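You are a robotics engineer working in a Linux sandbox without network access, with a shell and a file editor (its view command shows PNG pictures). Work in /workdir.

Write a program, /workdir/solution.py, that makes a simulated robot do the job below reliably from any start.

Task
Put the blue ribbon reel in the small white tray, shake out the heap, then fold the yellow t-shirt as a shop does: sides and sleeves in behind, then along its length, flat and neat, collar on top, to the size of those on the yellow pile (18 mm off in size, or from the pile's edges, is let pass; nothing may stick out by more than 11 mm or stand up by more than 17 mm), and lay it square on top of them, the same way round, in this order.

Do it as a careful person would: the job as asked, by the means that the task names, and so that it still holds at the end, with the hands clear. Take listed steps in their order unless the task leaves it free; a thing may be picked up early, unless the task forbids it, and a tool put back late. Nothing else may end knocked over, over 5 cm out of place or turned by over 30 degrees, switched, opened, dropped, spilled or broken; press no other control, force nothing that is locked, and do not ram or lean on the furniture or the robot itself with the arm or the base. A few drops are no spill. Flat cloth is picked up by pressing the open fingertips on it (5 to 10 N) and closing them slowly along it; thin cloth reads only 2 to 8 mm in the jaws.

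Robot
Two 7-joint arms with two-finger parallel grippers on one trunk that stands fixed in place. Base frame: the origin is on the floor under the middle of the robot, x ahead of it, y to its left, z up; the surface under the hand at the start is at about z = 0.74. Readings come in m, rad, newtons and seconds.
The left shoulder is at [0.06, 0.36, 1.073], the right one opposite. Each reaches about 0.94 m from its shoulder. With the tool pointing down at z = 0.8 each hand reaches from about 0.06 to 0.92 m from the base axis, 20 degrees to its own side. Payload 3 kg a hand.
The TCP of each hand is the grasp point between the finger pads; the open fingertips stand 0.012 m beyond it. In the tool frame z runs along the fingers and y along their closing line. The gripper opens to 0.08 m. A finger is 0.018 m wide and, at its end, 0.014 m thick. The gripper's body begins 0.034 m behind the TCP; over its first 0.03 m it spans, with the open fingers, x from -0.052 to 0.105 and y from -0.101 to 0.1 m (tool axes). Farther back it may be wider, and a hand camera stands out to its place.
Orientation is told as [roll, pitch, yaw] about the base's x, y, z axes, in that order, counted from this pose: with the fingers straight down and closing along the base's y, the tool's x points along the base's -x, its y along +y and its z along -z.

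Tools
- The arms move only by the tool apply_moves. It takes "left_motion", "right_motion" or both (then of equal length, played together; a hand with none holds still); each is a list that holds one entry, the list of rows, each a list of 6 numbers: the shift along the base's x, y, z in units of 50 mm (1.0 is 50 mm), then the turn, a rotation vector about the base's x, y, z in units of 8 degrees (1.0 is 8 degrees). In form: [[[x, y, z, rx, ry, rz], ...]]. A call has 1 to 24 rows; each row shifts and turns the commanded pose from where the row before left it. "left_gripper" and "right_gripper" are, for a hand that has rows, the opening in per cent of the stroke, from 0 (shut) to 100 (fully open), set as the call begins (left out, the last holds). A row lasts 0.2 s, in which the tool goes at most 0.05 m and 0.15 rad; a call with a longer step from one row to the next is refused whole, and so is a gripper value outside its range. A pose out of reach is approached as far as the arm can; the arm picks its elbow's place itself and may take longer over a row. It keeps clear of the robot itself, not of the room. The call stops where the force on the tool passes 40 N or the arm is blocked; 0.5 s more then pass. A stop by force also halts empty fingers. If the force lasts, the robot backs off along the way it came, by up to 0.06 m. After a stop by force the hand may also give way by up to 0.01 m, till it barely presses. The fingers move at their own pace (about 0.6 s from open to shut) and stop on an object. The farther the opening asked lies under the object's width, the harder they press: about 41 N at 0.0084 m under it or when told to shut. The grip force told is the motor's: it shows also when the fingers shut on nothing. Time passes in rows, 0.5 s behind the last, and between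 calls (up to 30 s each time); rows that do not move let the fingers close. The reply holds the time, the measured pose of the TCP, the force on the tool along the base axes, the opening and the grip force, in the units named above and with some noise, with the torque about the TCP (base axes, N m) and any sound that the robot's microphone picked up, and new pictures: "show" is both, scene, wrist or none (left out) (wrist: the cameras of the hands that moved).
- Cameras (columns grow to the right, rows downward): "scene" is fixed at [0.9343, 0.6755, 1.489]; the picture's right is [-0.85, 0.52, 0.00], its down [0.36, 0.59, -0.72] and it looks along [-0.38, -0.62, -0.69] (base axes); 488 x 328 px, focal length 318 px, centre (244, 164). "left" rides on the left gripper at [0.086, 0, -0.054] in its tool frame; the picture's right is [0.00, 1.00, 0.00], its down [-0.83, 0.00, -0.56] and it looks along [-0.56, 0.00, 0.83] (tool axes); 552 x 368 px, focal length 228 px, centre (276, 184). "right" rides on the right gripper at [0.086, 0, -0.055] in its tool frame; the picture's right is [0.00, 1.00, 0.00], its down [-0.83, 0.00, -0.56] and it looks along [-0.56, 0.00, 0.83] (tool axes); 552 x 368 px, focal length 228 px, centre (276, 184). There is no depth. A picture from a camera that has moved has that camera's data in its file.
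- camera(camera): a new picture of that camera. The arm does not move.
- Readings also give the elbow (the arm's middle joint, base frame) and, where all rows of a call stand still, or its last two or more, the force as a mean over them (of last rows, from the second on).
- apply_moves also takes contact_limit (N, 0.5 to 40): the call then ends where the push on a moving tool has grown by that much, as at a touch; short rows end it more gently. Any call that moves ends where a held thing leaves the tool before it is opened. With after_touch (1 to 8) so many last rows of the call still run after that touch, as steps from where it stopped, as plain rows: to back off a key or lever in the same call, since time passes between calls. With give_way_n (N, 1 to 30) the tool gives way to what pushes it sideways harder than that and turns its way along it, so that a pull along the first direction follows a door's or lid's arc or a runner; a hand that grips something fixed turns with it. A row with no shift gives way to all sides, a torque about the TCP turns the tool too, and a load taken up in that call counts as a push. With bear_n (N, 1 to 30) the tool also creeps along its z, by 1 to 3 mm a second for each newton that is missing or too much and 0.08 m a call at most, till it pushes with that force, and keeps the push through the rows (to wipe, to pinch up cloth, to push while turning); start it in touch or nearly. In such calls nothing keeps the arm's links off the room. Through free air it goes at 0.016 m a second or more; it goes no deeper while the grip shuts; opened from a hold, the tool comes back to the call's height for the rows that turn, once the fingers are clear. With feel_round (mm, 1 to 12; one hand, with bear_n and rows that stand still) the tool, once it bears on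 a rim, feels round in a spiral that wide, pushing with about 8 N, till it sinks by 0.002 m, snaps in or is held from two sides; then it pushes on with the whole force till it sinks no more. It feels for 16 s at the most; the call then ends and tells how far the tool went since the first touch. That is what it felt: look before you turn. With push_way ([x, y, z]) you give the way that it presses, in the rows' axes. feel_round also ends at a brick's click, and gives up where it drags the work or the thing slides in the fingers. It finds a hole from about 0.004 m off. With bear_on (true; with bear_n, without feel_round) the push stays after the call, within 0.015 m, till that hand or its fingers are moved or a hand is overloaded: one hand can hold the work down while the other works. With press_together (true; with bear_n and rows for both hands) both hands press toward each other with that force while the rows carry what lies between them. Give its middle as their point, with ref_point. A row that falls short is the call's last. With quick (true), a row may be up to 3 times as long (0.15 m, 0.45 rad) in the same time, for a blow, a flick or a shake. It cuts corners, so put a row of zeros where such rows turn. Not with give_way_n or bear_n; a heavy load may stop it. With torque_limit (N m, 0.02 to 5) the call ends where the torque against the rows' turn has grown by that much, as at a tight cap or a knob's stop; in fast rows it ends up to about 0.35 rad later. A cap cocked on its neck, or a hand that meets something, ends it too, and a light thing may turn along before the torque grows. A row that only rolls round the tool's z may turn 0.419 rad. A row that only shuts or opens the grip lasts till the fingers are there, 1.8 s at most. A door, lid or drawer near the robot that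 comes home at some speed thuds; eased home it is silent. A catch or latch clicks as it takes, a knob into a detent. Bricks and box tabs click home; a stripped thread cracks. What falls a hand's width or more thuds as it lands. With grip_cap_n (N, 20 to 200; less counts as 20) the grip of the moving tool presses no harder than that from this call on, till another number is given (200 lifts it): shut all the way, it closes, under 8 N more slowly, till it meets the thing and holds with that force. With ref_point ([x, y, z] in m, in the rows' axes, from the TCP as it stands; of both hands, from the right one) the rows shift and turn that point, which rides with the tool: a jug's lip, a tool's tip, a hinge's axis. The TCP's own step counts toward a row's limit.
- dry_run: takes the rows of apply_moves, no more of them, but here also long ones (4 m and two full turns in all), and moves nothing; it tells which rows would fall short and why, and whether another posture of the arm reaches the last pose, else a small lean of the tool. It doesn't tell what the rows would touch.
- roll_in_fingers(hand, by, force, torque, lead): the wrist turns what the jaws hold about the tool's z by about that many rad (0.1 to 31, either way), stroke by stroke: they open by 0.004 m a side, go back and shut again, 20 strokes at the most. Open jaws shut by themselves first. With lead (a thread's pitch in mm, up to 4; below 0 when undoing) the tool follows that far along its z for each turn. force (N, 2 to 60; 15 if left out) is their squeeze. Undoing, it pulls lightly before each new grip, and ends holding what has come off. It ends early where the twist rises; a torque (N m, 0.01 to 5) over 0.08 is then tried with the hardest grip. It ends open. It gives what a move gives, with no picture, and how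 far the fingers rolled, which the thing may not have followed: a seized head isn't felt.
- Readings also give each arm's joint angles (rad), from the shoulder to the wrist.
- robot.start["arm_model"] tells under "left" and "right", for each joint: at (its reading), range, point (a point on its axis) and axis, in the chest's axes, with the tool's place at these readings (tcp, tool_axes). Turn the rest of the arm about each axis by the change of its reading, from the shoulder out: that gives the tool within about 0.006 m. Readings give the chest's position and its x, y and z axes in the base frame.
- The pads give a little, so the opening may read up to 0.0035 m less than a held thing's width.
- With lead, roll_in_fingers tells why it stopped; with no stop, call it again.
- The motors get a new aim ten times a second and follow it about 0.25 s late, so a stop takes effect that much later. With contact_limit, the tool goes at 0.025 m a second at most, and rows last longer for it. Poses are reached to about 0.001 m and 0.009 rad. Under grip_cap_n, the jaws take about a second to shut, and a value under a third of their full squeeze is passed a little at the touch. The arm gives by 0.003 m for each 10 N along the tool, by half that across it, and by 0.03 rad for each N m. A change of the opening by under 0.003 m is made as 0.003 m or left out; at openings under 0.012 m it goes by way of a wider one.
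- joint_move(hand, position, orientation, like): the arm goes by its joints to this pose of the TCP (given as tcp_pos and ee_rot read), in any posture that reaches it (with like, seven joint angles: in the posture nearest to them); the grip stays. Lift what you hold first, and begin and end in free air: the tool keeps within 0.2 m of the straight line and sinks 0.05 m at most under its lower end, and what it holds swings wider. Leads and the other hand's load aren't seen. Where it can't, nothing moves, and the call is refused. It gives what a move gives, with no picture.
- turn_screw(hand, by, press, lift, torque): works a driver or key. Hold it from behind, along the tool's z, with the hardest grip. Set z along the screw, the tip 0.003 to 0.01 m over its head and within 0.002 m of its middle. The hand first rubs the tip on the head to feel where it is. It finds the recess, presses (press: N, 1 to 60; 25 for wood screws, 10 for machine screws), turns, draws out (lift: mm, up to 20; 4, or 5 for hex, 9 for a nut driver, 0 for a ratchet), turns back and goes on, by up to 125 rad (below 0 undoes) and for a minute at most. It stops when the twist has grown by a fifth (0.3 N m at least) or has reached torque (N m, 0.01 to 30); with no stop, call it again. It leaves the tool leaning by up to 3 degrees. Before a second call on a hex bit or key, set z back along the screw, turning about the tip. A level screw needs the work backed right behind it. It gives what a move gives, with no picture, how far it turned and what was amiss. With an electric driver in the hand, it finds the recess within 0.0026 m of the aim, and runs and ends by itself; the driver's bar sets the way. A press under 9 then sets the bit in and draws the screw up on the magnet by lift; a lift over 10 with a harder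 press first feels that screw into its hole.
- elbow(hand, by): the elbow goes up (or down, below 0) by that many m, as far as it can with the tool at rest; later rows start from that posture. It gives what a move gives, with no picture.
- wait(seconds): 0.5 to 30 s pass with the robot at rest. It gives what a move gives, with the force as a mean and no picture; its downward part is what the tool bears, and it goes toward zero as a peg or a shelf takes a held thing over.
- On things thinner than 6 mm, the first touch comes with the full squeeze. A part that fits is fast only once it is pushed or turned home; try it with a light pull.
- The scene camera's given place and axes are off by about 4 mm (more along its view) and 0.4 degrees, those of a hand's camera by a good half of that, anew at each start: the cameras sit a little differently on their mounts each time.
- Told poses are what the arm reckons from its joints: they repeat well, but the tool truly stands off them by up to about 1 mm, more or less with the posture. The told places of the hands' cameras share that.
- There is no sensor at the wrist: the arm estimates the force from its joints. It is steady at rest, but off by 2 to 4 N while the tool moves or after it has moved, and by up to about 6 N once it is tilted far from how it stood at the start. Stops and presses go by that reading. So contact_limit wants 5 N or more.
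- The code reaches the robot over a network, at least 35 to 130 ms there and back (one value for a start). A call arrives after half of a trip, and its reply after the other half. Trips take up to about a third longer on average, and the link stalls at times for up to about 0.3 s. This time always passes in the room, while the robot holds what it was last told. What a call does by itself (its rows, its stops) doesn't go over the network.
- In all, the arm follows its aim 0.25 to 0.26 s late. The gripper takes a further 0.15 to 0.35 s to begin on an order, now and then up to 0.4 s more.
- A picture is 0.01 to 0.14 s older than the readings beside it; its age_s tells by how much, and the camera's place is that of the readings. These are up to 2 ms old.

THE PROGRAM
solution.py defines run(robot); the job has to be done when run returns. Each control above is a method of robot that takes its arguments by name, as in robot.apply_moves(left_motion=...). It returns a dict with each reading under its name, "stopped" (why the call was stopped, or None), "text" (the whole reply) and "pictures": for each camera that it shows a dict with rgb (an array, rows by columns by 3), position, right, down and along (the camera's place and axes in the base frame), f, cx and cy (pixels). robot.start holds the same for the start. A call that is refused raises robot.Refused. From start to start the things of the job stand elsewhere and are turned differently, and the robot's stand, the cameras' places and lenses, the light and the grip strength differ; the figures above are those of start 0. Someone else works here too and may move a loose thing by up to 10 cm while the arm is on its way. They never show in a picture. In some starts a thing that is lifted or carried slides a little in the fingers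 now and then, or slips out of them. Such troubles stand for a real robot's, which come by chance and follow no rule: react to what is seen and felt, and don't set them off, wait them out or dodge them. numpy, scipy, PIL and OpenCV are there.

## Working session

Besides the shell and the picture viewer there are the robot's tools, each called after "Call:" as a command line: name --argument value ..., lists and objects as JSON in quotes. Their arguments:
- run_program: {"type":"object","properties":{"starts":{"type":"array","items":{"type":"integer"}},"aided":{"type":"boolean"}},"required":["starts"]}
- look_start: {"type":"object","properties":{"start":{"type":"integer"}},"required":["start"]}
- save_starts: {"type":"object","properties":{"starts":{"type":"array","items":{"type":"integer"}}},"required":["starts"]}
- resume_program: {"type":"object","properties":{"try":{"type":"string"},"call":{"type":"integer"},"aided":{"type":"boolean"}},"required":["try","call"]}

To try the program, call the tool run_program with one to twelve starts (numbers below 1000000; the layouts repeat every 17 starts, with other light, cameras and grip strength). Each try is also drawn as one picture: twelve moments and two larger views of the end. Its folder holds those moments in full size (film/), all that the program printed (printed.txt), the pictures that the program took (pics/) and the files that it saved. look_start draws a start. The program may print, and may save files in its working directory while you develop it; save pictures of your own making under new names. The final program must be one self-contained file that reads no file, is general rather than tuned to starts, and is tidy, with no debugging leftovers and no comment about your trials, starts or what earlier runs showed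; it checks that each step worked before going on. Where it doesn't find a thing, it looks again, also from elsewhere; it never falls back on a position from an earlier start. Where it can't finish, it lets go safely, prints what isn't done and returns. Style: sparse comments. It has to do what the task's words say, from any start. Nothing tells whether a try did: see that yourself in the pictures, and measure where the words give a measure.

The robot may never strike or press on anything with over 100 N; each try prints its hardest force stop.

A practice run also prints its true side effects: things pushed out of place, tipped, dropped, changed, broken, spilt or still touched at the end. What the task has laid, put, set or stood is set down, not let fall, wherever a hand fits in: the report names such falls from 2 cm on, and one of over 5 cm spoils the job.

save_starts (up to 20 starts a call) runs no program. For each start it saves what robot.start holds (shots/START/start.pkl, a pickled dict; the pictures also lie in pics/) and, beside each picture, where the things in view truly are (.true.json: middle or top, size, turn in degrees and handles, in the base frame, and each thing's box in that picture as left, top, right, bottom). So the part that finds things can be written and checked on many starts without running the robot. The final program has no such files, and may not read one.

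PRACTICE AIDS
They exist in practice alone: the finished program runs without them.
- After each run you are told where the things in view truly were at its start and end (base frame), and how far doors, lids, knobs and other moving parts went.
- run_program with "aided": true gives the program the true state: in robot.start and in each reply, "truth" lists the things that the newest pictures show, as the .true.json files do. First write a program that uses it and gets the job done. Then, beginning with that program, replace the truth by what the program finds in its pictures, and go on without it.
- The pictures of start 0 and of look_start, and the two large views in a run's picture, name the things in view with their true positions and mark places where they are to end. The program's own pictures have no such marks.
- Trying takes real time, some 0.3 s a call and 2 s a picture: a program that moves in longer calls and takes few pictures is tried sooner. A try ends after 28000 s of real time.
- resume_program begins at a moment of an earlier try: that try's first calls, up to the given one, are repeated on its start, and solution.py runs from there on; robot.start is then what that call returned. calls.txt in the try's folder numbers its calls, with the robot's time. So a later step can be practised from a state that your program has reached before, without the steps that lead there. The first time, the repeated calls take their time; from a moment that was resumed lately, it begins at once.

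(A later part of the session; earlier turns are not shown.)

View /tmp/a.png

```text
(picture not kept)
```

```bash
cd /workdir && grep -v TRUE runs/015_start9/log.txt | cut -c1-250 | head -110; cat dev/e19.py dev/e20.py
```

```text
  #2 t=2.9 {'left_gripper': 100.0, 'right_gripper': 100.0} l [0.45, 0.28, 1.22] [0, 10, 0] F[-0.4, -0.4, -1.2] g0.0800 r [0.45, -0.281, 1.22] [0, 10, 0] F[0.3, -2.3, -0.6] g0.0800  
  #3 camera left
  #4 camera right
0.252 0.534 Box(centre=array([0.46513353, 0.10390292]), yaw=-4.014183044433594, size=array([0.3094495 , 0.26100725])) Box(centre=array([0.45570461, 0.10568308]), yaw=-3.1798324584960938, size=array([0.2310881, 0.2138924]))
  #5 t=5.9 {} l [0.42, 0.499, 1.08] [0, 0, 0] F[-0.8, -1.8, -0.6] g0.0800  
  #6 t=8.8 {'right_gripper': 100.0} r [0.392, 0.109, 0.933] [0, 0, 54] F[-0.7, -2.5, 0.2] g0.0800  
  #7 camera right
  #8 t=10.3 {'right_gripper': 100.0} r [0.396, 0.109, 0.854] [0, 0, 55] F[1.9, 0.1, 0.3] g0.0800  
  #9 camera right
  #10 t=11.4 {'right_gripper': 100.0} r [0.411, 0.092, 0.855] [0, 0, 52] F[0.3, -0.7, -1.0] g0.0800  
  #11 camera right
  #12 t=12.7 {'right_gripper': 100.0} r [0.447, 0.056, 0.854] [0, 0, 47] F[-1.0, -0.3, 1.5] g0.0800  
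  #13 camera right
  #14 t=14.2 {} r [0.448, 0.056, 0.804] [0, 0, 47] F[-0.6, 0.4, 0.5] g0.0800  
  #15 t=15.9 {'right_gripper': 0.0} r [0.448, 0.056, 0.804] [0, 0, 47] F[-0.1, 0.2, 1.5] g0.0496  
  #16 t=17.1 {} r [0.448, 0.056, 0.899] [0, 0, 47] F[0.5, -0.4, -1.2] g0.0496  
  #17 t=20.1 {} r [0.629, -0.476, 0.9] [0, 0, -12] F[-0.2, 0.3, 0.6] g0.0496  
  #18 camera right
  #19 t=21.4 {} r [0.63, -0.475, 0.81] [0, 0, -11] F[0.8, 0.6, 1.6] g0.0496  
  #20 camera right
  #21 t=22.6 {} r [0.63, -0.476, 0.771] [0, 0, -11] F[0.5, -0.8, 0.0] g0.0496  
  #22 t=24.2 {'contact_limit': 5} r [0.63, -0.475, 0.758] [0, 0, -11] F[-0.1, 0.0, 0.5] g0.0496 stopped in row 5 (right hand): the force on the tool changed by as much as was asked; the commanded pose now lies on the row's line, as far along as the t
  #23 t=25.4 {'right_gripper': 80.0} r [0.63, -0.475, 0.758] [0, 0, -11] F[-0.3, -0.1, 0.3] g0.0637  
  #24 t=26.9 {} r [0.628, -0.476, 0.919] [0, 0, -11] F[0.9, 1.3, -0.8] g0.0637  
  #25 camera right
  #26 t=30.4 {} r [0.487, 0.103, 1.08] [-1, 10, 0] F[0.3, 1.4, 0.0] g0.0637  
  #27 camera right
Box(centre=array([0.46385787, 0.10301014]), yaw=-4.085609436035156, size=array([0.30052007, 0.25192957])) Box(centre=array([0.45672484, 0.10129555]), yaw=-2.0454177856445312, size=array([0.22863994, 0.20194269]))
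  #28 t=33.5 {'left_gripper': 100.0, 'right_gripper': 100.0} l [0.45, 0.352, 1.219] [0, 10, 0] F[-1.9, -0.4, -0.5] g0.0800 r [0.45, -0.15, 1.22] [1, 10, 1] F[-0.5, -1.7, 1.8] g0.0795  
  #29 camera left
  #30 camera right
room 0.3963502367844295 -0.03999999999999998
  #31 t=36.4 {} r [0.42, -0.5, 1.079] [0, 0, 0] F[1.0, 1.5, -0.6] g0.0795  
  #32 t=40.8 {'left_gripper': 70.0} l [0.454, -0.128, 0.782] [0, 0, -51] F[0.3, 0.6, 0.3] g0.0560  
  #33 t=43.6 {'bear_n': 7} l [0.454, -0.128, 0.765] [0, 0, -51] F[0.4, -0.6, 2.0] g0.0560  
  #34 t=45.8 {'bear_n': 7, 'left_gripper': 0.0} l [0.454, -0.129, 0.76] [0, 0, -51] F[-1.4, -1.3, 5.5] g0.0050  
  #35 t=50.1 {} l [0.452, -0.125, 1.378] [-12, -10, 1] F[-0.6, 0.5, -2.9] g0.0045  
  #36 t=54.5 {'quick': True} l [0.452, -0.126, 1.378] [-12, -10, 1] F[-0.9, 0.6, -1.4] g0.0045  
  #37 t=57.7 {} l [0.451, 0.484, 1.38] [0, 0, 0] F[0.5, -0.5, -2.7] g0.0045  
  #38 t=61.2 {'right_gripper': 100.0} r [0.464, -0.054, 0.765] [0, -12, 86] F[0.1, 0.9, 0.0] g0.0795  
  #39 t=62.9 {} r [0.464, -0.031, 0.754] [0, -12, 86] F[-1.3, -5.7, 1.3] g0.0795  
  #40 t=66.5 {} r [0.464, 0.262, 0.755] [0, -12, 86] F[2.7, -4.6, -0.4] g0.0795  
  #41 t=67.9 {} r [0.464, 0.23, 0.899] [0, -12, 86] F[-0.2, 0.0, -1.0] g0.0795  
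  #42 t=71.9 {} r [0.42, -0.499, 1.081] [0, 0, 0] F[-0.7, 0.3, -1.6] g0.0795  
  #43 t=75.9 {} l [0.292, -0.281, 1.331] [-10, -15, -37] F[0.1, 0.4, -2.0] g0.0045  
  #44 t=81.4 {} l [0.657, 0.18, 0.797] [0, 0, -38] F[-0.7, 0.3, -0.2] g0.0043  
  #45 t=83.0 {} l [0.672, 0.198, 0.775] [0, 0, -38] F[-0.5, 0.1, -1.4] g0.0043  
  #46 t=84.8 {'left_gripper': 70.0} l [0.672, 0.199, 0.774] [0, 0, -38] F[-0.7, 0.2, -1.3] g0.0562  
  #47 t=86.2 {'left_gripper': 100.0} l [0.672, 0.199, 0.88] [0, 0, -38] F[-0.1, 0.3, -0.4] g0.0800  
  #48 t=88.7 {'left_gripper': 100.0, 'right_gripper': 100.0} l [0.449, 0.16, 1.221] [0, 10, 0] F[0.3, -1.7, -2.1] g0.0800 r [0.45, -0.239, 1.22] [0, 10, 0] F[-1.3, 1.5, 0.3] g0.0795  
  #49 camera left
  #50 camera right
Box(centre=array([0.47576516, 0.42673273]), yaw=-3.7314224243164062, size=array([0.3245714 , 0.32014595])) Box(centre=array([0.4755655 , 0.39339626]), yaw=-3.2704925537109375, size=array([0.23059526, 0.21302392]))
  #51 t=93.1 {'left_gripper': 55.0, 'right_gripper': 55.0} l [0.682, 0.214, 0.979] [0, 0, -118] F[0.1, 0.5, -1.1] g0.0440 r [0.472, -0.175, 0.98] [0, 0, 61] F[-0.4, -0.8, 0.3] g0.0435  
  #52 t=94.8 {'left_gripper': 55.0, 'right_gripper': 55.0} l [0.681, 0.216, 0.772] [0, 0, -118] F[0.3, -0.1, -0.1] g0.0440 r [0.472, -0.175, 0.772] [0, 0, 62] F[0.9, 1.5, -0.3] g0.0435  
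  #53 t=96.8 {'bear_n': 7} l [0.682, 0.215, 0.755] [0, 0, -118] F[-0.8, 0.5, 5.3] g0.0438 r [0.472, -0.175, 0.765] [0, 0, 62] F[-0.8, 0.1, 1.1] g0.0435  
  #54 t=102.5 {'bear_n': 7, 'left_gripper': 0.0, 'right_gripper': 0.0} l [0.682, 0.214, 0.755] [0, 0, -118] F[2.1, 0.3, 6.5] g0.0070 r [0.472, -0.175, 0.755] [0, 0, 62] F[-2.3, -0.1, 8.5] g0.0018  
  #55 t=106.1 {} l [0.391, 0.177, 1.265] [0, 0, -90] F[1.2, -0.2, -1.9] g0.0042 r [0.392, -0.256, 1.267] [0, 0, 90] F[-1.4, 1.8, 0.6] g0.0018  
  #56 t=113.4 {'contact_limit': 7} l [0.391, 0.335, 1.266] [0, 0, -90] F[-0.4, -5.3, -0.9] g0.0042 stopped in row 9 (left hand): the force on the tool changed by as much as was asked; the commanded pose now lies on the row's line, as far along as the
  #57 t=114.5 {} l [0.392, 0.245, 1.27] [0, 0, -90] F[-2.0, -0.4, -0.4] g0.0042 r [0.392, -0.324, 1.27] [0, 0, 90] F[0.8, 4.6, 0.4] g0.0018  
  #58 t=117.1 {'quick': True} l [0.392, 0.245, 1.27] [0, 0, -90] F[0.7, -3.6, -2.0] g0.0042 r [0.392, -0.325, 1.27] [0, 0, 90] F[0.0, 1.7, 1.7] g0.0018  
width 0.5688010614800214
  #59 t=118.3 {} l [0.271, 0.244, 1.219] [0, 0, -90] F[-0.8, -1.9, -0.3] g0.0043 r [0.271, -0.325, 1.22] [0, 0, 90] F[-1.0, 1.5, -0.6] g0.0018  
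  #60 t=122.5 {} l [0.73, 0.244, 0.778] [0, 0, -90] F[-0.4, -2.2, -1.5] g0.0043 r [0.731, -0.324, 0.776] [0, 0, 90] F[-1.4, 1.7, 0.4] g0.0018  
  #61 t=124.7 {'left_gripper': 60.0, 'right_gripper': 60.0} l [0.732, 0.246, 0.776] [0, 0, -90] F[0.4, -0.1, -2.2] g0.0482 r [0.731, -0.324, 0.775] [0, 0, 90] F[-0.4, 0.2, 0.2] g0.0478  
  #62 t=125.8 {} l [0.746, 0.246, 0.826] [0, 0, -90] F[0.1, -0.6, -0.9] g0.0482 r [0.746, -0.325, 0.825] [0, 0, 90] F[-1.5, 1.1, 1.0] g0.0478  
  #63 t=127.3 {'left_gripper': 100.0, 'right_gripper': 100.0} l [0.746, 0.246, 0.88] [0, 0, -90] F[0.0, -1.1, -0.8] g0.0800 r [0.746, -0.324, 0.88] [0, 0, 90] F[-0.2, -0.6, 0.8] g0.0798  
  #64 t=130.6 {'left_gripper': 100.0, 'right_gripper': 100.0} l [0.45, 0.16, 1.22] [0, 10, 0] F[-0.6, 0.3, -0.8] g0.0800 r [0.45, -0.24, 1.219] [0, 10, 0] F[0.7, 0.5, 0.5] g0.0798  
  #65 camera left
  #66 camera right
  #67 t=135.4 {'left_gripper': 55.0, 'right_gripper': 55.0} l [0.469, -0.137, 0.98] [0, 0, -36] F[0.5, -0.2, -0.3] g0.0440 r [0.726, -0.319, 0.981] [0, 0, 145] F[2.1, -0.3, 0.2] g0.0438  
  #68 t=137.1 {'left_gripper': 55.0, 'right_gripper': 55.0} l [0.469, -0.137, 0.772] [0, 0, -36] F[-0.6, -1.1, -0.5] g0.0440 r [0.726, -0.322, 0.771] [0, 0, 144] F[-0.4, -1.0, 1.4] g0.0438  
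  #69 t=139.1 {'bear_n': 7} l [0.469, -0.137, 0.756] [0, 0, -36] F[-0.2, 1.5, 3.6] g0.0442 r [0.726, -0.322, 0.759] [0, 0, 144] F[0.5, -0.2, 0.7] g0.0438  
  #70 t=144.7 {'bear_n': 7, 'left_gripper': 0.0, 'right_gripper': 0.0} l [0.47, -0.138, 0.756] [0, 0, -35] F[0.9, 0.6, 6.8] g0.0066 r [0.726, -0.322, 0.757] [0, 0, 144] F[-1.3, -1.6, 7.1] g0.0030  
  #71 t=148.5 {} l [0.39, 0.114, 1.265] [0, 0, -90] F[-0.4, -0.6, -1.6] g0.0035 r [0.391, -0.193, 1.267] [0, 0, 90] F[-0.5, 0.5, 0.3] g0.0030  
  #72 t=154.1 {'contact_limit': 7} l [0.39, 0.227, 1.265] [0, 0, -90] F[-0.4, -4.7, -1.6] g0.0035 stopped in row 7 (left hand): the force on the tool changed by as much as was asked; the commanded pose now lies on the row's line, as far along as the 
  #73 t=155.2 {} l [0.392, 0.159, 1.27] [0, 0, -90] F[1.1, -3.5, -1.5] g0.0035 r [0.392, -0.239, 1.269] [0, 0, 90] F[0.3, 2.9, 2.1] g0.0030  
  #74 t=157.8 {'quick': True} l [0.393, 0.159, 1.271] [0, 0, -90] F[0.0, -4.3, -0.3] g0.0037 r [0.392, -0.239, 1.269] [0, 0, 90] F[0.3, 4.0, 1.5] g0.0030  
width 0.39570756548323716
  #75 t=159.0 {} l [0.271, 0.157, 1.219] [0, 0, -90] F[0.8, -3.3, -2.1] g0.0037 r [0.271, -0.239, 1.22] [0, 0, 90] F[1.4, 3.6, -1.3] g0.0030  
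  #76 t=163.2 {} l [0.731, 0.158, 0.777] [0, 0, -90] F[-0.2, -1.8, -1.5] g0.0037 r [0.731, -0.236, 0.776] [0, 0, 90] F[-0.6, 2.5, 0.9] g0.0030  
  #77 t=164.8 {'left_gripper': 60.0, 'right_gripper': 60.0} l [0.73, 0.158, 0.775] [0, 0, -90] F[0.8, 0.8, -1.1] g0.0483 r [0.731, -0.237, 0.775] [0, 0, 90] F[-0.6, 0.1, 0.2] g0.0482  
  #78 t=165.9 {} l [0.746, 0.158, 0.824] [0, 0, -90] F[0.2, -2.1, -0.1] g0.0483 r [0.747, -0.236, 0.825] [0, 0, 90] F[-0.3, -0.6, -1.8] g0.0482  
  #79 t=167.4 {'left_gripper': 100.0, 'right_gripper': 100.0} l [0.746, 0.158, 0.88] [0, 0, -90] F[0.0, -0.9, -0.3] g0.0800 r [0.746, -0.237, 0.881] [0, 0, 90] F[-1.9, 0.5, 1.9] g0.0800  
  #80 t=170.4 {'left_gripper': 100.0, 'right_gripper': 100.0} l [0.45, 0.16, 1.22] [0, 10, 0] F[0.2, 0.4, -0.7] g0.0800 r [0.45, -0.241, 1.219] [0, 10, 0] F[0.3, 1.0, -1.1] g0.0800  
  #81 camera left
  #82 camera right
  #83 t=175.7 {'left_gripper': 55.0, 'right_gripper': 55.0} l [0.725, 0.125, 0.981] [0, 0, -165] F[-0.5, 1.1, -1.0] g0.0440 r [0.321, 0.01, 0.98] [0, 0, 16] F[-3.1, 1.6, 1.3] g0.0440  
  #84 t=177.4 {'left_gripper': 55.0, 'right_gripper': 55.0} l [0.724, 0.126, 0.772] [0, 0, -164] F[0.5, 0.5, -0.7] g0.0440 r [0.322, 0.009, 0.772] [0, 0, 16] F[-0.1, -0.7, -0.5] g0.0440  
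  #85 t=179.4 {'bear_n': 7} l [0.724, 0.126, 0.758] [0, 0, -164] F[0.5, -0.9, 2.1] g0.0442 r [0.321, 0.009, 0.757] [0, 0, 16] F[-0.4, 0.6, -0.4] g0.0440  
  #86 t=185.1 {'bear_n': 7, 'left_gripper': 0.0, 'right_gripper': 0.0} l [0.725, 0.125, 0.756] [0, 0, -164] F[-0.6, -1.0, 7.7] g0.0050 r [0.322, 0.01, 0.755] [0, -1, 16] F[0.7, -2.1, 7.2] g0.0070  
  #87 t=188.8 {} l [0.391, 0.166, 1.265] [0, 0, -90] F[-0.1, -0.9, -0.5] g0.0050 r [0.391, -0.245, 1.267] [0, 1, 90] F[-0.9, -0.2, 1.7] g0.0046  
  #88 t=194.1 {'contact_limit': 7} l [0.391, 0.269, 1.265] [0, 0, -90] F[0.5, -4.9, -1.9] g0.0050 stopped in row 6 (left hand): the force on the tool changed by as much as was asked; the commanded pose now lies on the row's line, as far along as the 
  #89 t=195.2 {} l [0.391, 0.208, 1.27] [0, 0, -90] F[0.5, -0.7, -0.9] g0.0050 r [0.392, -0.286, 1.27] [0, 0, 90] F[0.3, 2.7, -1.1] g0.0046  
  #90 t=197.8 {'quick': True} l [0.392, 0.207, 1.27] [0, 0, -90] F[-1.3, -2.3, -1.9] g0.0050 r [0.392, -0.286, 1.27] [0, 0, 90] F[-0.3, 2.9, 0.3] g0.0046  
width 0.4921056336343118
  #91 t=199.1 {} l [0.271, 0.206, 1.22] [0, 0, -90] F[0.4, -1.4, -1.5] g0.0050 r [0.271, -0.287, 1.219] [0, 0, 90] F[1.1, 3.1, -0.4] g0.0046  
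  #92 t=203.3 {} l [0.73, 0.205, 0.777] [0, 0, -90] F[-0.1, -1.0, -1.2] g0.0050 r [0.731, -0.285, 0.777] [0, 0, 90] F[-0.1, 1.2, 1.7] g0.0046  
  #93 t=205.2 {'left_gripper': 60.0, 'right_gripper': 60.0} l [0.731, 0.206, 0.775] [0, 0, -90] F[0.0, 0.0, -0.8] g0.0482 r [0.731, -0.286, 0.775] [0, 0, 90] F[-1.5, -2.1, -0.2] g0.0483  
  #94 t=206.2 {} l [0.746, 0.206, 0.826] [0, 0, -90] F[-1.0, -0.4, -2.2] g0.0482 r [0.747, -0.287, 0.826] [0, 0, 90] F[-1.8, 0.6, 1.3] g0.0483  
  #95 t=207.8 {'left_gripper': 100.0, 'right_gripper': 100.0} l [0.746, 0.206, 0.88] [0, 0, -90] F[-0.5, 0.2, -1.3] g0.0800 r [0.747, -0.286, 0.88] [0, 0, 90] F[-1.4, 0.0, 0.2] g0.0800  
  #96 t=211.7 {'left_gripper': 100.0, 'right_gripper': 100.0} l [0.451, 0.16, 1.221] [0, 10, 0] F[-2.0, 0.7, -0.9] g0.0800 r [0.451, -0.24, 1.219] [0, 10, 0] F[0.1, -0.1, 1.5] g0.0800  
  #97 camera left
  #98 camera right
def run(robot):
    job = resume(robot); arms = job.arms; _n[0] += 82
    try:
        mask, pink, lie = look(job, 'begin')
        s = -1 if heading(lie.yaw + 90)[0] > 0 else 1
        for way in (-1, 1):
            if way > 0: s = -s
            spots = line_spots(mask, lie, s); print(spots)
            take_line(job, spots)
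            hang_line(job, 0.5, 0.42)
            lay_line(job, 0.42, 0.565 + way * HALF, way)
            stroke_off(job, np.array([way, 0.0]))
            shape = folded(SHIRT, s)
            mask, pink, lie = look(job, 'side1', shape)
        spots = line_spots(mask, lie, -s); print(spots)
        take_line(job, spots)
        tuck(job, s * heading(lie.yaw + 90))
        shape = folded(shape, -s)
        mask, pink, lie2 = look(job, 'side2', shape)
        box = strip_box(mask, lie.yaw); print(box)
        collar = 1 if heading(box.yaw)[1] > 0 else -1
        angle = wrap(box.yaw)
        poses = bar(at(box.centre, TABLE + TIP), 0.175, angle, 0, 0, 10)
        arms.move({h: [(at(p + (p - at(box.centre, p[2])) * 0.8, 1.0), turned(angle / 2 - 90 * SIDE[h])), (at(p, 0.9), r)] for h, (p, r) in poses.items()}, 60)
        arms.pinch(poses, 60, clear=0.025)
        job.move_pair([bar(at(box.centre, z), 0.178, angle, 0, 0, 10) for z in (0.85, 1.02)], 0.03)
        arms.picture('scene')
        job.move_pair([bar(np.array([0.6, job.zone, 1.02]) * p + (1 - p) * at(box.centre, 1.02), 0.178, angle * (1 - p), 0, 0, 10) for p in (0.33, 0.67, 1)], 0.03)
        arms.picture('scene')
        job.move_pair([bar(np.array([x, job.zone, z]), 0.178, 0, lean, 0, 10) for x, z, lean in ((0.72, 1.0, 0), (0.69, 0.97, 0), (0.57, 0.86, 5), (0.48, 0.795, 15), (0.45, 0.782, 22))], 0.025)
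        arms.picture('scene')
        stroke_off(job, np.array([-1.0, 0]), 45)
        look(job, 'packet', shape)
        job.park('left')
        arms.move({'right': [(np.array([0.65, job.zone, 0.92]), turned(0, 0))]}); arms.picture('right'); arms.picture('scene')
    except Trouble as t:
        print('TROUBLE', t); arms.picture('scene')
def run(robot):
    job = resume(robot); arms = job.arms; _n[0] += 114
    try:
        s = -1
        shape = folded(SHIRT, s)
        mask, pink, lie = look(job, 'begin', shape)
        e = fold_edge(mask, lie, s); print('edge', e)
        up = heading(lie.yaw)
        spots = [on_edge(mask, placed(lie, [0.216, s * (e[0] - 0.207)]), up, 0.018), on_edge(mask, placed(lie, [-0.2375, s * (e[1] - 0.207)]), -up, 0.018)]; print(spots)
        take_line(job, spots)
        tuck(job, s * heading(lie.yaw + 90))
        shape = folded(shape, -s)
        mask, pink, lie2 = look(job, 'side2', shape)
        box = strip_box(mask, lie.yaw); print(box, fold_edge(mask, lie, s), fold_edge(mask, lie, -s))
        angle = wrap(box.yaw)
        poses = bar(at(box.centre, TABLE + TIP), 0.175, angle, 0, 0, 10)
        arms.move({h: [(at(p + (p - at(box.centre, p[2])) * 0.8, 1.0), turned(angle / 2 - 90 * SIDE[h])), (at(p, 0.9), r)] for h, (p, r) in poses.items()}, 60)
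        arms.pinch(poses, 60, clear=0.025)
        job.move_pair([bar(at(box.centre, z), 0.178, angle, 0, 0, 10) for z in (0.85, 1.02)], 0.03)
        arms.picture('scene')
        job.move_pair([bar(np.array([0.6, job.zone, 1.02]) * p + (1 - p) * at(box.centre, 1.02), 0.178, angle * (1 - p), 0, 0, 10) for p in (0.33, 0.67, 1)], 0.03)
        arms.picture('scene')
        job.move_pair([bar(np.array([x, job.zone, z]), 0.178, 0, lean, 0, 10) for x, z, lean in ((0.72, 1.0, 0), (0.69, 0.97, 0), (0.57, 0.86, 5), (0.48, 0.795, 15), (0.45, 0.782, 22))], 0.025)
        arms.picture('scene')
        stroke_off(job, np.array([-1.0, 0]), 45)
        look(job, 'packet', shape)
        job.park('left')
        arms.move({'right': [(np.array([0.65, job.zone, 0.92]), turned(0, 0))]}); arms.picture('right'); arms.picture('scene')
    except Trouble as t:
        print('TROUBLE', t); arms.picture('scene')
```

```bash
cd /workdir; ls; ls src dev; wc -l src/*; cat src/a_motion.py
```

```text
dev
pics
runs
shots
solution.py
src
start0
dev:
build.sh
e12.py
e14.py
e16.py
e17.py
e18.py
e19.py
e20.py
e21.py
e22.py
e23.py
e24.py
e25.py
e26.py
e27.py
hook.py
kin.py
lib0.py
mont.py
off.py
show.sh
stereo.py
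t_survey.py
top.py
util.py
x1.py
x2.py
x3.py

src:
a_motion.py
b_vision.py
c_cloth.py
d_job.py
  197 src/a_motion.py
  165 src/b_vision.py
   81 src/c_cloth.py
  262 src/d_job.py
  705 total
"""Put the reel in the tray, shake out the yellow t-shirt, fold it and lay it on the pile."""
from collections import namedtuple

import cv2
import numpy as np
from scipy.spatial import cKDTree
from scipy.spatial.transform import Rotation

HANDS = ("left", "right")
SIDE = {"left": 1, "right": -1}
TABLE = 0.74
TIP = 0.012
UP = np.array([0.0, 0.0, 1.0])
STILL = np.zeros(6)


class Trouble(Exception):
    """A step did not work out."""


def other(hand):
    return "left" if hand == "right" else "right"


def hand_on(side):
    return "left" if side > 0 else "right"


def heading(degrees):
    return np.array([np.cos(np.radians(degrees)), np.sin(np.radians(degrees))])


def bearing(vector):
    return float(np.degrees(np.arctan2(vector[1], vector[0])))


def unit(vector):
    return np.asarray(vector, float) / max(np.linalg.norm(vector), 1e-9)


def wrap(degrees, period=360):
    return (degrees + period / 2) % period - period / 2


def at(point, z):
    return np.array([point[0], point[1], z])


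def turned(yaw=0.0, lean=0.0, towards=None):
    """Tool turned by yaw, its fingers leaning towards a bearing (by default that of the yaw)."""
    way = heading(yaw if towards is None else towards)
    tilt = Rotation.from_rotvec(np.radians(lean) * np.array([way[1], -way[0], 0]))
    return tilt * Rotation.from_euler("z", yaw, degrees=True)


def from_shoulder(hand, point):
    return np.asarray(point) - np.array([0.06, 0.36 * SIDE[hand], 1.073])[:len(point)]


def coordinates(hand, point, rotation):
    """A pose as place, lean and yaw, the yaw counted the way round that the wrist can go."""
    axis = rotation.apply(UP)
    lean = unit(np.cross(UP, axis)) * np.arccos(np.clip(axis[2], -1, 1))
    yaw = np.degrees((Rotation.from_rotvec(-lean) * rotation).as_rotvec()[2])
    middle = -40 * SIDE[hand]
    return np.r_[point, lean[:2], np.radians(middle + wrap(yaw - middle))]


def strain(hand, point, rotation):
    """How far the arm is stretched in a pose; 1 is its comfortable limit."""
    axis = rotation.apply(-UP)
    wrist = from_shoulder(hand, point) - 0.21 * axis
    axial = wrist @ axis
    return np.hypot(axial, np.linalg.norm(wrist - axial * axis) - 0.088) / 0.70


def reaching(hand, point, yaw, most=60):
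    """Pose at a point, leaning outwards no more than the reach calls for."""
    out = bearing(from_shoulder(hand, point))
    for lean in range(0, most + 1, 2):
        rotation = turned(yaw, lean, out)
        if strain(hand, point, rotation) < 0.98:
            break
    return np.asarray(point, float), rotation


def level(hand, point, yaw):
    """Pose at a point with both fingertips at one height, leaning only as the reach calls for."""
    leans = sorted(range(-34, 19, 2), key=abs)
    costs = [max(strain(hand, point, turned(yaw, lean)), 0.98) + 2e-4 * abs(lean) for lean in leans]
    return np.asarray(point, float), turned(yaw, leans[int(np.argmin(costs))])


class Arms:
    """Moves, grips and pictures, told in base coordinates."""

    def __init__(self, robot):
        self.robot = robot
        self.state = robot.wait(seconds=0.5)

    def position(self, hand):
        return np.array(self.state[hand + "_tcp_pos"])

    def rotation(self, hand):
        return Rotation.from_euler("xyz", self.state[hand + "_ee_rot"])

    def gap(self, hand):
        return self.state[hand + "_finger_gap"]

    def picture(self, camera):
        return self.robot.camera(camera=camera)["pictures"][camera]

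    def play(self, rows, grip=None, **options):
        """Run rows (m, rad) for one or both hands; returns why they were stopped, if they were."""
        for first in range(0, max(map(len, rows.values())), 24):
            call = dict(options)
            for hand, steps in rows.items():
                steps = np.array(steps[first:first + 24]) / ([0.05] * 3 + [np.radians(8)] * 3)
                call[hand + "_motion"] = [steps.tolist()]
                if grip is not None:
                    call[hand + "_gripper"] = float(grip)
            try:
                self.state = self.robot.apply_moves(**call)
            except self.robot.Refused as refusal:
                raise Trouble(f"a move was refused: {refusal}")
            if self.state["stopped"]:
                return self.state["stopped"]
        return None

    def rows_through(self, ways, step):
        now = {hand: (self.position(hand), self.rotation(hand)) for hand in ways}
        rows = {hand: [] for hand in ways}
        for index in range(max(map(len, ways.values()))):
            legs = {}
            for hand, way in ways.items():
                point, rotation = way[min(index, len(way) - 1)]
                goal = np.asarray(point, float), now[hand][1] if rotation is None else rotation
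                legs[hand] = coordinates(hand, *now[hand]), coordinates(hand, *goal)
                now[hand] = goal
            count = max(max(np.linalg.norm((end - start)[:3]) / step, np.linalg.norm((end - start)[3:]) / 0.135)
                        for start, end in legs.values())
            for hand, (start, end) in legs.items():
                stages = np.linspace(start, end, max(1, int(np.ceil(count))) + 1)
                turns = (Rotation.from_rotvec(stages[:, 3:] * [1, 1, 0])
                         * Rotation.from_rotvec(stages[:, 3:] * [0, 0, 1]))
                rows[hand] += list(np.hstack([np.diff(stages[:, :3], axis=0),
                                              (turns[1:] * turns[:-1].inv()).as_rotvec()]))
        return rows, now

    def move(self, ways, grip=None, step=0.047):
        """Go through poses, {hand: [(point, rotation or None), ...]}, and check the arrival."""
        rows, goals = self.rows_through(ways, step)
        stopped = self.play(rows, grip)
        if stopped:
            raise Trouble(f"a move was stopped: {stopped}")
        for hand, (point, rotation) in goals.items():
            off = np.linalg.norm(point - self.position(hand))
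            if off > 0.015 or (rotation * self.rotation(hand).inv()).magnitude() > 0.2:
                raise Trouble(f"the {hand} hand did not arrive")

    def grip(self, hands, opening, rows=4, **options):
        return self.play({hand: [STILL] * rows for hand in hands}, opening, **options)

    def rise(self, hands, z, grip=None):
        low = [hand for hand in hands if self.position(hand)[2] < z - 0.01]
        if low:
            self.move({hand: [(at(self.position(hand), z), None)] for hand in low}, grip)

    def right_elbows(self):
        """Bring elbows that have wandered sideways back over their arms."""
        for hand in HANDS:
            out = heading(bearing(from_shoulder(hand, self.position(hand))) + 90)
            if abs(from_shoulder(hand, self.state[hand + "_elbow"])[:2] @ out) > 0.06:
                self.state = self.robot.elbow(hand=hand, by=0.3)

    def pinch(self, poses, opening, clear=0.012, force=7):
        """Press the open fingertips on the cloth and close them along it."""
        def above(point, rotation, height):
            axis = rotation.apply(UP)
            return at(point, TABLE + TIP) + axis * height / axis[2], rotation

        self.move({hand: [above(*pose, 0.11), above(*pose, clear)]
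                   for hand, pose in poses.items()}, opening)
        self.play({hand: [STILL] * int(1 + clear / 0.003) for hand in poses}, bear_n=force)
        if any(self.state[hand + "_ft_force"][2] < 2 for hand in poses):
            self.play({hand: [STILL] * 3 for hand in poses}, bear_n=force)
        self.grip(poses, 0, bear_n=force)
        if not self.holding(poses):
            raise Trouble("a pinch came up empty")

    def holding(self, hands):
        return all(0.0008 < self.gap(hand) < 0.04 for hand in hands)

    def shake(self, hands, times=2):
        swing = np.array([0.05, 0, 0.075, 0, 0, 0])
        rows = [-swing, STILL, swing, STILL] * times + [STILL] * 2
        self.play({hand: rows for hand in hands}, quick=True)
```

```bash
cd /workdir; cat src/b_vision.py src/c_cloth.py
```

```text
CELL = 0.002
ORIGIN = np.array([0.1, -1.2])
SHAPE = (560, 1020)
GRID = ORIGIN + CELL * np.stack(np.indices(SHAPE), -1)
MAT_SIZE = np.array([0.30, 0.25])
PILE_TOP = TABLE + 0.049
REEL_HEIGHT = 0.022

Box = namedtuple("Box", "centre yaw size")


def cells(points):
    """Base points as (column, row) of the map."""
    return ((np.asarray(points) - ORIGIN) / CELL)[..., ::-1]


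def places(columns_rows):
    return ORIGIN + CELL * np.asarray(columns_rows, float)[..., ::-1]


def disc(radius):
    size = 2 * int(round(radius / CELL)) + 1
    return cv2.getStructuringElement(cv2.MORPH_ELLIPSE, (size, size))


def grown(mask, by):
    change = cv2.dilate if by > 0 else cv2.erode
    return change(mask.astype("u1"), disc(abs(by))) > 0


def painted(polygon):
    mask = np.zeros(SHAPE, "u1")
    cv2.fillPoly(mask, [np.round(cells(polygon) * 8).astype("i4")], 1, shift=3)
    return mask > 0


def axes(yaw):
    return np.array([heading(yaw), heading(yaw + 90)])


def corners(box, margin=0.0):
    signs = np.array([[1, 1], [-1, 1], [-1, -1], [1, -1]])
    return box.centre + (signs * (np.asarray(box.size) / 2 + margin)) @ axes(box.yaw)


def outlines(mask, least=0.0):
    """Outlines of a mask's patches in base coordinates, the largest first."""
    found = cv2.findContours(mask.astype("u1"), cv2.RETR_EXTERNAL, cv2.CHAIN_APPROX_NONE)[0]
    found = [line for line in found if cv2.contourArea(line) * CELL ** 2 > least]
    return [places(line[:, 0]) for line in sorted(found, key=cv2.contourArea, reverse=True)]


def enclosing(points, near_yaw=0.0):
    """The least rectangle round the points, its yaw within 45 degrees of the one given."""
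    yaw = cv2.minAreaRect(np.asarray(points, "f4"))[2]
    yaw = near_yaw + wrap(yaw - near_yaw, 90)
    local = points @ axes(yaw).T
    low, high = local.min(0), local.max(0)
    return Box((low + high) / 2 @ axes(yaw), yaw, high - low)


class Map:
    """A wrist picture as it falls on a level plane, sorted by colour."""

    def __init__(self, picture, z, held=False):
        offset = np.dstack([GRID, np.full(SHAPE, z)]) - picture["position"]
        depth = np.maximum(offset @ picture["along"], 1e-6)
        right, down = offset @ picture["right"] / depth, offset @ picture["down"] / depth
        column = picture["cx"] + picture["f"] * right - 0.5
        row = picture["cy"] + picture["f"] * down - 0.5
        height, width = picture["rgb"].shape[:2]
        fingers = down > 0.07 if held else (down > 0.24) & (np.abs(right) > 0.27)
        self.seen = (column > 1) & (column < width - 2) & (row > 1) & (row < height - 2) & ~fingers
        smooth = cv2.GaussianBlur(picture["rgb"].astype("f4"), (0, 0), 0.7)
        self.rgb = cv2.remap(smooth, column.astype("f4"), row.astype("f4"), cv2.INTER_LINEAR)
        self.log = np.log(self.rgb + 4)
        self.warm = self.log[..., 1] - self.log[..., 2]
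        self.green = self.log[..., 1] - self.log[..., 0]
        self.yellowness = np.minimum(self.warm + 2 * self.green, self.warm - 0.2)
        self.yellow = self.seen & (self.yellowness > 0.21)
        self.pink = self.seen & (self.warm < 0) & (self.green < -0.45)
        self.grey = self.seen & (np.abs(self.warm) < 0.25) & (np.abs(self.green) < 0.17)
        self.light = self.rgb.min(2)


def agreed(maps, test):
    """Where every map that sees a place passes the test."""
    passed = [test(view) | ~view.seen for view in maps]
    return np.all(passed, 0) & np.any([view.seen for view in maps], 0)


def find_pile(picture):
    """The mat, the top shirt on it (yaw towards its collar) and how sure that is; or None."""
    low, high = Map(picture, TABLE + 0.008), Map(picture, PILE_TOP - 0.004)
    best = None
    for line in outlines(low.yellow | low.pink, 0.025):
        patch = painted(cv2.convexHull(line.astype("f4"))[:, 0])
        ring = grown(patch, 0.012) & ~grown(patch, 0.004)
        share = low.grey[ring].mean()
        if share > 0.35 and (best is None or share > best[0]):
            best = share, patch
    if best is None:
        return None
    patch = best[1]
    whole = grown(patch, 0.005) | (low.grey & grown(patch, 0.06))
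    line = outlines(grown(grown(whole, -0.005), 0.005))[0]
    mat = enclosing(line)
    if mat.size[1] > mat.size[0]:
        mat = enclosing(line, mat.yaw + 90)
    tops = outlines((high.yellow | high.pink) & painted(corners(mat, 0.01)), 0.02)
    if not tops:
        return None
    top = enclosing(tops[0], mat.yaw)
    flower = high.pink & painted(corners(top))
    if flower.any() and (GRID[flower].mean(0) - top.centre) @ heading(top.yaw) > 0:
        top = top._replace(yaw=wrap(top.yaw + 180))
    return mat._replace(yaw=wrap(mat.yaw, 180)), top


def find_edge(maps, axis, span, stretch):
    """The first clear line across an axis on the way through span, seen along stretch."""
    index = np.arange(*np.round((np.array(span) - ORIGIN[axis]) / CELL).astype(int),
                      1 if span[1] > span[0] else -1)
    first, last = np.round((np.array(stretch) - ORIGIN[1 - axis]) / CELL).astype(int)
    hits = looks = 0
    for view in maps:
        log, seen = np.moveaxis(view.log, axis, 0), np.moveaxis(view.seen, axis, 0)
        log = cv2.blur(np.ascontiguousarray(log), (9, 3))
        change = (log[index + 4] - log[index - 4])[:, first:last]
        valid = (seen[index + 5] & seen[index - 5])[:, first:last]
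        size = np.abs(change[..., 1] - change[..., 2]) + 0.5 * np.abs(change[..., 1])
        hits = hits + (np.minimum(size / 0.12, 1) * valid).sum(1)
        looks = looks + valid.sum(1)
    score = hits / np.maximum(looks, 60)
    if score.max() < 0.5:
        return None
    start = int(np.argmax(score > 0.85 * score.max()))
    return ORIGIN[axis] + CELL * index[start + int(np.argmax(score[start:start + 8]))]


def find_reel(picture, z, region):
    """Middle of the white flange with its dark bore, and how clearly it shows."""
    view = Map(picture, z)
    light = cv2.blur(view.light, (3, 3))
    flange = np.full(SHAPE, 255, "f4")
    for angle in range(0, 360, 30):
        shift = np.round(0.016 * heading(angle) / CELL).astype(int)
        flange = np.minimum(flange, np.roll(light * view.seen, shift, (0, 1)))
    score = np.where(region & view.seen, (flange - light) / np.percentile(light[view.seen], 99.9), 0)
    best = np.unravel_index(np.argmax(score), SHAPE)
    return GRID[best], score[best]


def find_tray(picture, region, held=False):
    view = Map(picture, TABLE + 0.016, held)
    white = view.grey & region
    found = []
    for line in outlines(grown(grown(white, 0.006), -0.006), 0.007):
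        box = enclosing(line)
        inside = painted(corners(box, -0.01))
        if np.abs(box.size - 0.12).max() < 0.025 and view.seen[painted(corners(box))].mean() > 0.9:
            found.append((np.median(view.light[inside]), box))
    return max(found, key=lambda item: item[0])[1] if found else None


def tips(mask, radius=0.05):
    """The outline of a patch, and for each of its points how little cloth lies round it."""
    line = outlines(mask)[0]
    kernel = disc(radius).astype("f4")
    cover = cv2.filter2D(mask.astype("f4"), -1, kernel / kernel.sum())
    columns, rows = np.round(cells(line)).astype(int).T
    return line, 1 - cover[rows, columns]


def inside_tip(mask, point, radius=0.04):
    """Where to pinch the corner of the cloth that lies at a point of its outline."""
    cloth = GRID[mask]
    return cloth[np.linalg.norm(cloth - point, axis=1) < radius].mean(0)


def farthest(line, direction):
    return line[np.argmax(line @ unit(direction))]


# Half the outline of the flat shirt: from its middle towards the collar, and sideways.
LENGTH = 0.475
HALF_SHIRT = np.array([[0.225, 0.0], [0.2375, 0.055], [0.196, 0.155], [0.108, 0.263], [0.035, 0.21],
                       [0.05, 0.173], [-0.2375, 0.168], [-0.2375, 0.0]])
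SHIRT = np.vstack([HALF_SHIRT, HALF_SHIRT[-2:0:-1] * [1, -1]])
CUFF, HEM = HALF_SHIRT[3], HALF_SHIRT[6]

Lie = namedtuple("Lie", "centre yaw match overlap")


def along(polygon, step):
    """Evenly spaced points round a polygon and its outward normals there."""
    closed = np.vstack([polygon, polygon[:1]])
    run = np.r_[0, np.cumsum(np.linalg.norm(np.diff(closed, axis=0), axis=1))]
    points = np.column_stack([np.interp(np.arange(0, run[-1], step), run, closed[:, k]) for k in (0, 1)])
    reach = max(1, int(round(0.008 / step)))
    tangents = np.roll(points, -reach, 0) - np.roll(points, reach, 0)
    normals = tangents[:, ::-1] * [1, -1] / np.maximum(np.linalg.norm(tangents, axis=1), 1e-9)[:, None]
    return points, normals * np.sign(np.sum(normals * (points - points.mean(0))))


def placed(lie, points):
    return lie.centre + np.asarray(points) @ axes(lie.yaw)


def settle(shape, line, centre, yaw):
    """Draw a shape's outline onto the matching stretches of a seen outline."""
    own, own_normals = along(shape, 0.006)
    seen, normals = along(line, 0.003)
    tree = cKDTree(np.hstack([seen, 0.025 * normals]))
    for limit in (0.03, 0.03, 0.02, 0.02, 0.015, 0.015, 0.012, 0.012):
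        points, outward = centre + own @ axes(yaw), own_normals @ axes(yaw)
        distance, index = tree.query(np.hstack([points, 0.025 * outward]))
        weight = np.clip(1 - (distance / limit) ** 2, 0, 1)
        arm = points - centre
        slopes = np.column_stack([outward, arm[:, 0] * outward[:, 1] - arm[:, 1] * outward[:, 0]])
        errors = np.sum((seen[index] - points) * outward, axis=1)
        normal = (slopes.T * weight) @ slopes + np.diag([0.5, 0.5, 0.01])
        change = np.linalg.solve(normal, (slopes.T * weight) @ errors)
        centre, yaw = centre + change[:2], yaw + np.degrees(change[2])
    return centre, wrap(yaw), np.mean(distance < 0.018)


def fit_shirt(mask, shape=SHIRT):
    """The way a flat shirt would lie to match most of the patch's outline."""
    line, coarse, size = outlines(mask)[0], 3 * CELL, 60
    small = np.pad(cv2.resize(mask[:558].astype("f4"), None, fx=1 / 3, fy=1 / 3, interpolation=cv2.INTER_AREA), size)
    trials = []
    for yaw in range(0, 360, 6):
        flat = np.zeros((2 * size + 1,) * 2, "u1")
        cv2.fillPoly(flat, [np.round(shape @ axes(yaw) / coarse + size)[:, ::-1].astype("i4")], 1)
        flat = flat.astype("f4")
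        score = cv2.matchTemplate(small, 1.06 * flat - cv2.GaussianBlur(flat, (0, 0), 3), cv2.TM_CCORR)
        trials.append((score.max(), yaw, ORIGIN + CELL + coarse * np.array(np.unravel_index(score.argmax(), score.shape))))
    lies = []
    for _, yaw, centre in sorted(trials, key=lambda trial: -trial[0])[:10]:
        centre, yaw, match = settle(shape, line, centre, yaw)
        flat = painted(centre + shape @ axes(yaw))
        lies.append(Lie(centre, yaw, match, (flat & mask).sum() / (flat | mask).sum()))
    return max(lies, key=lambda lie: lie.match + lie.overlap)
```

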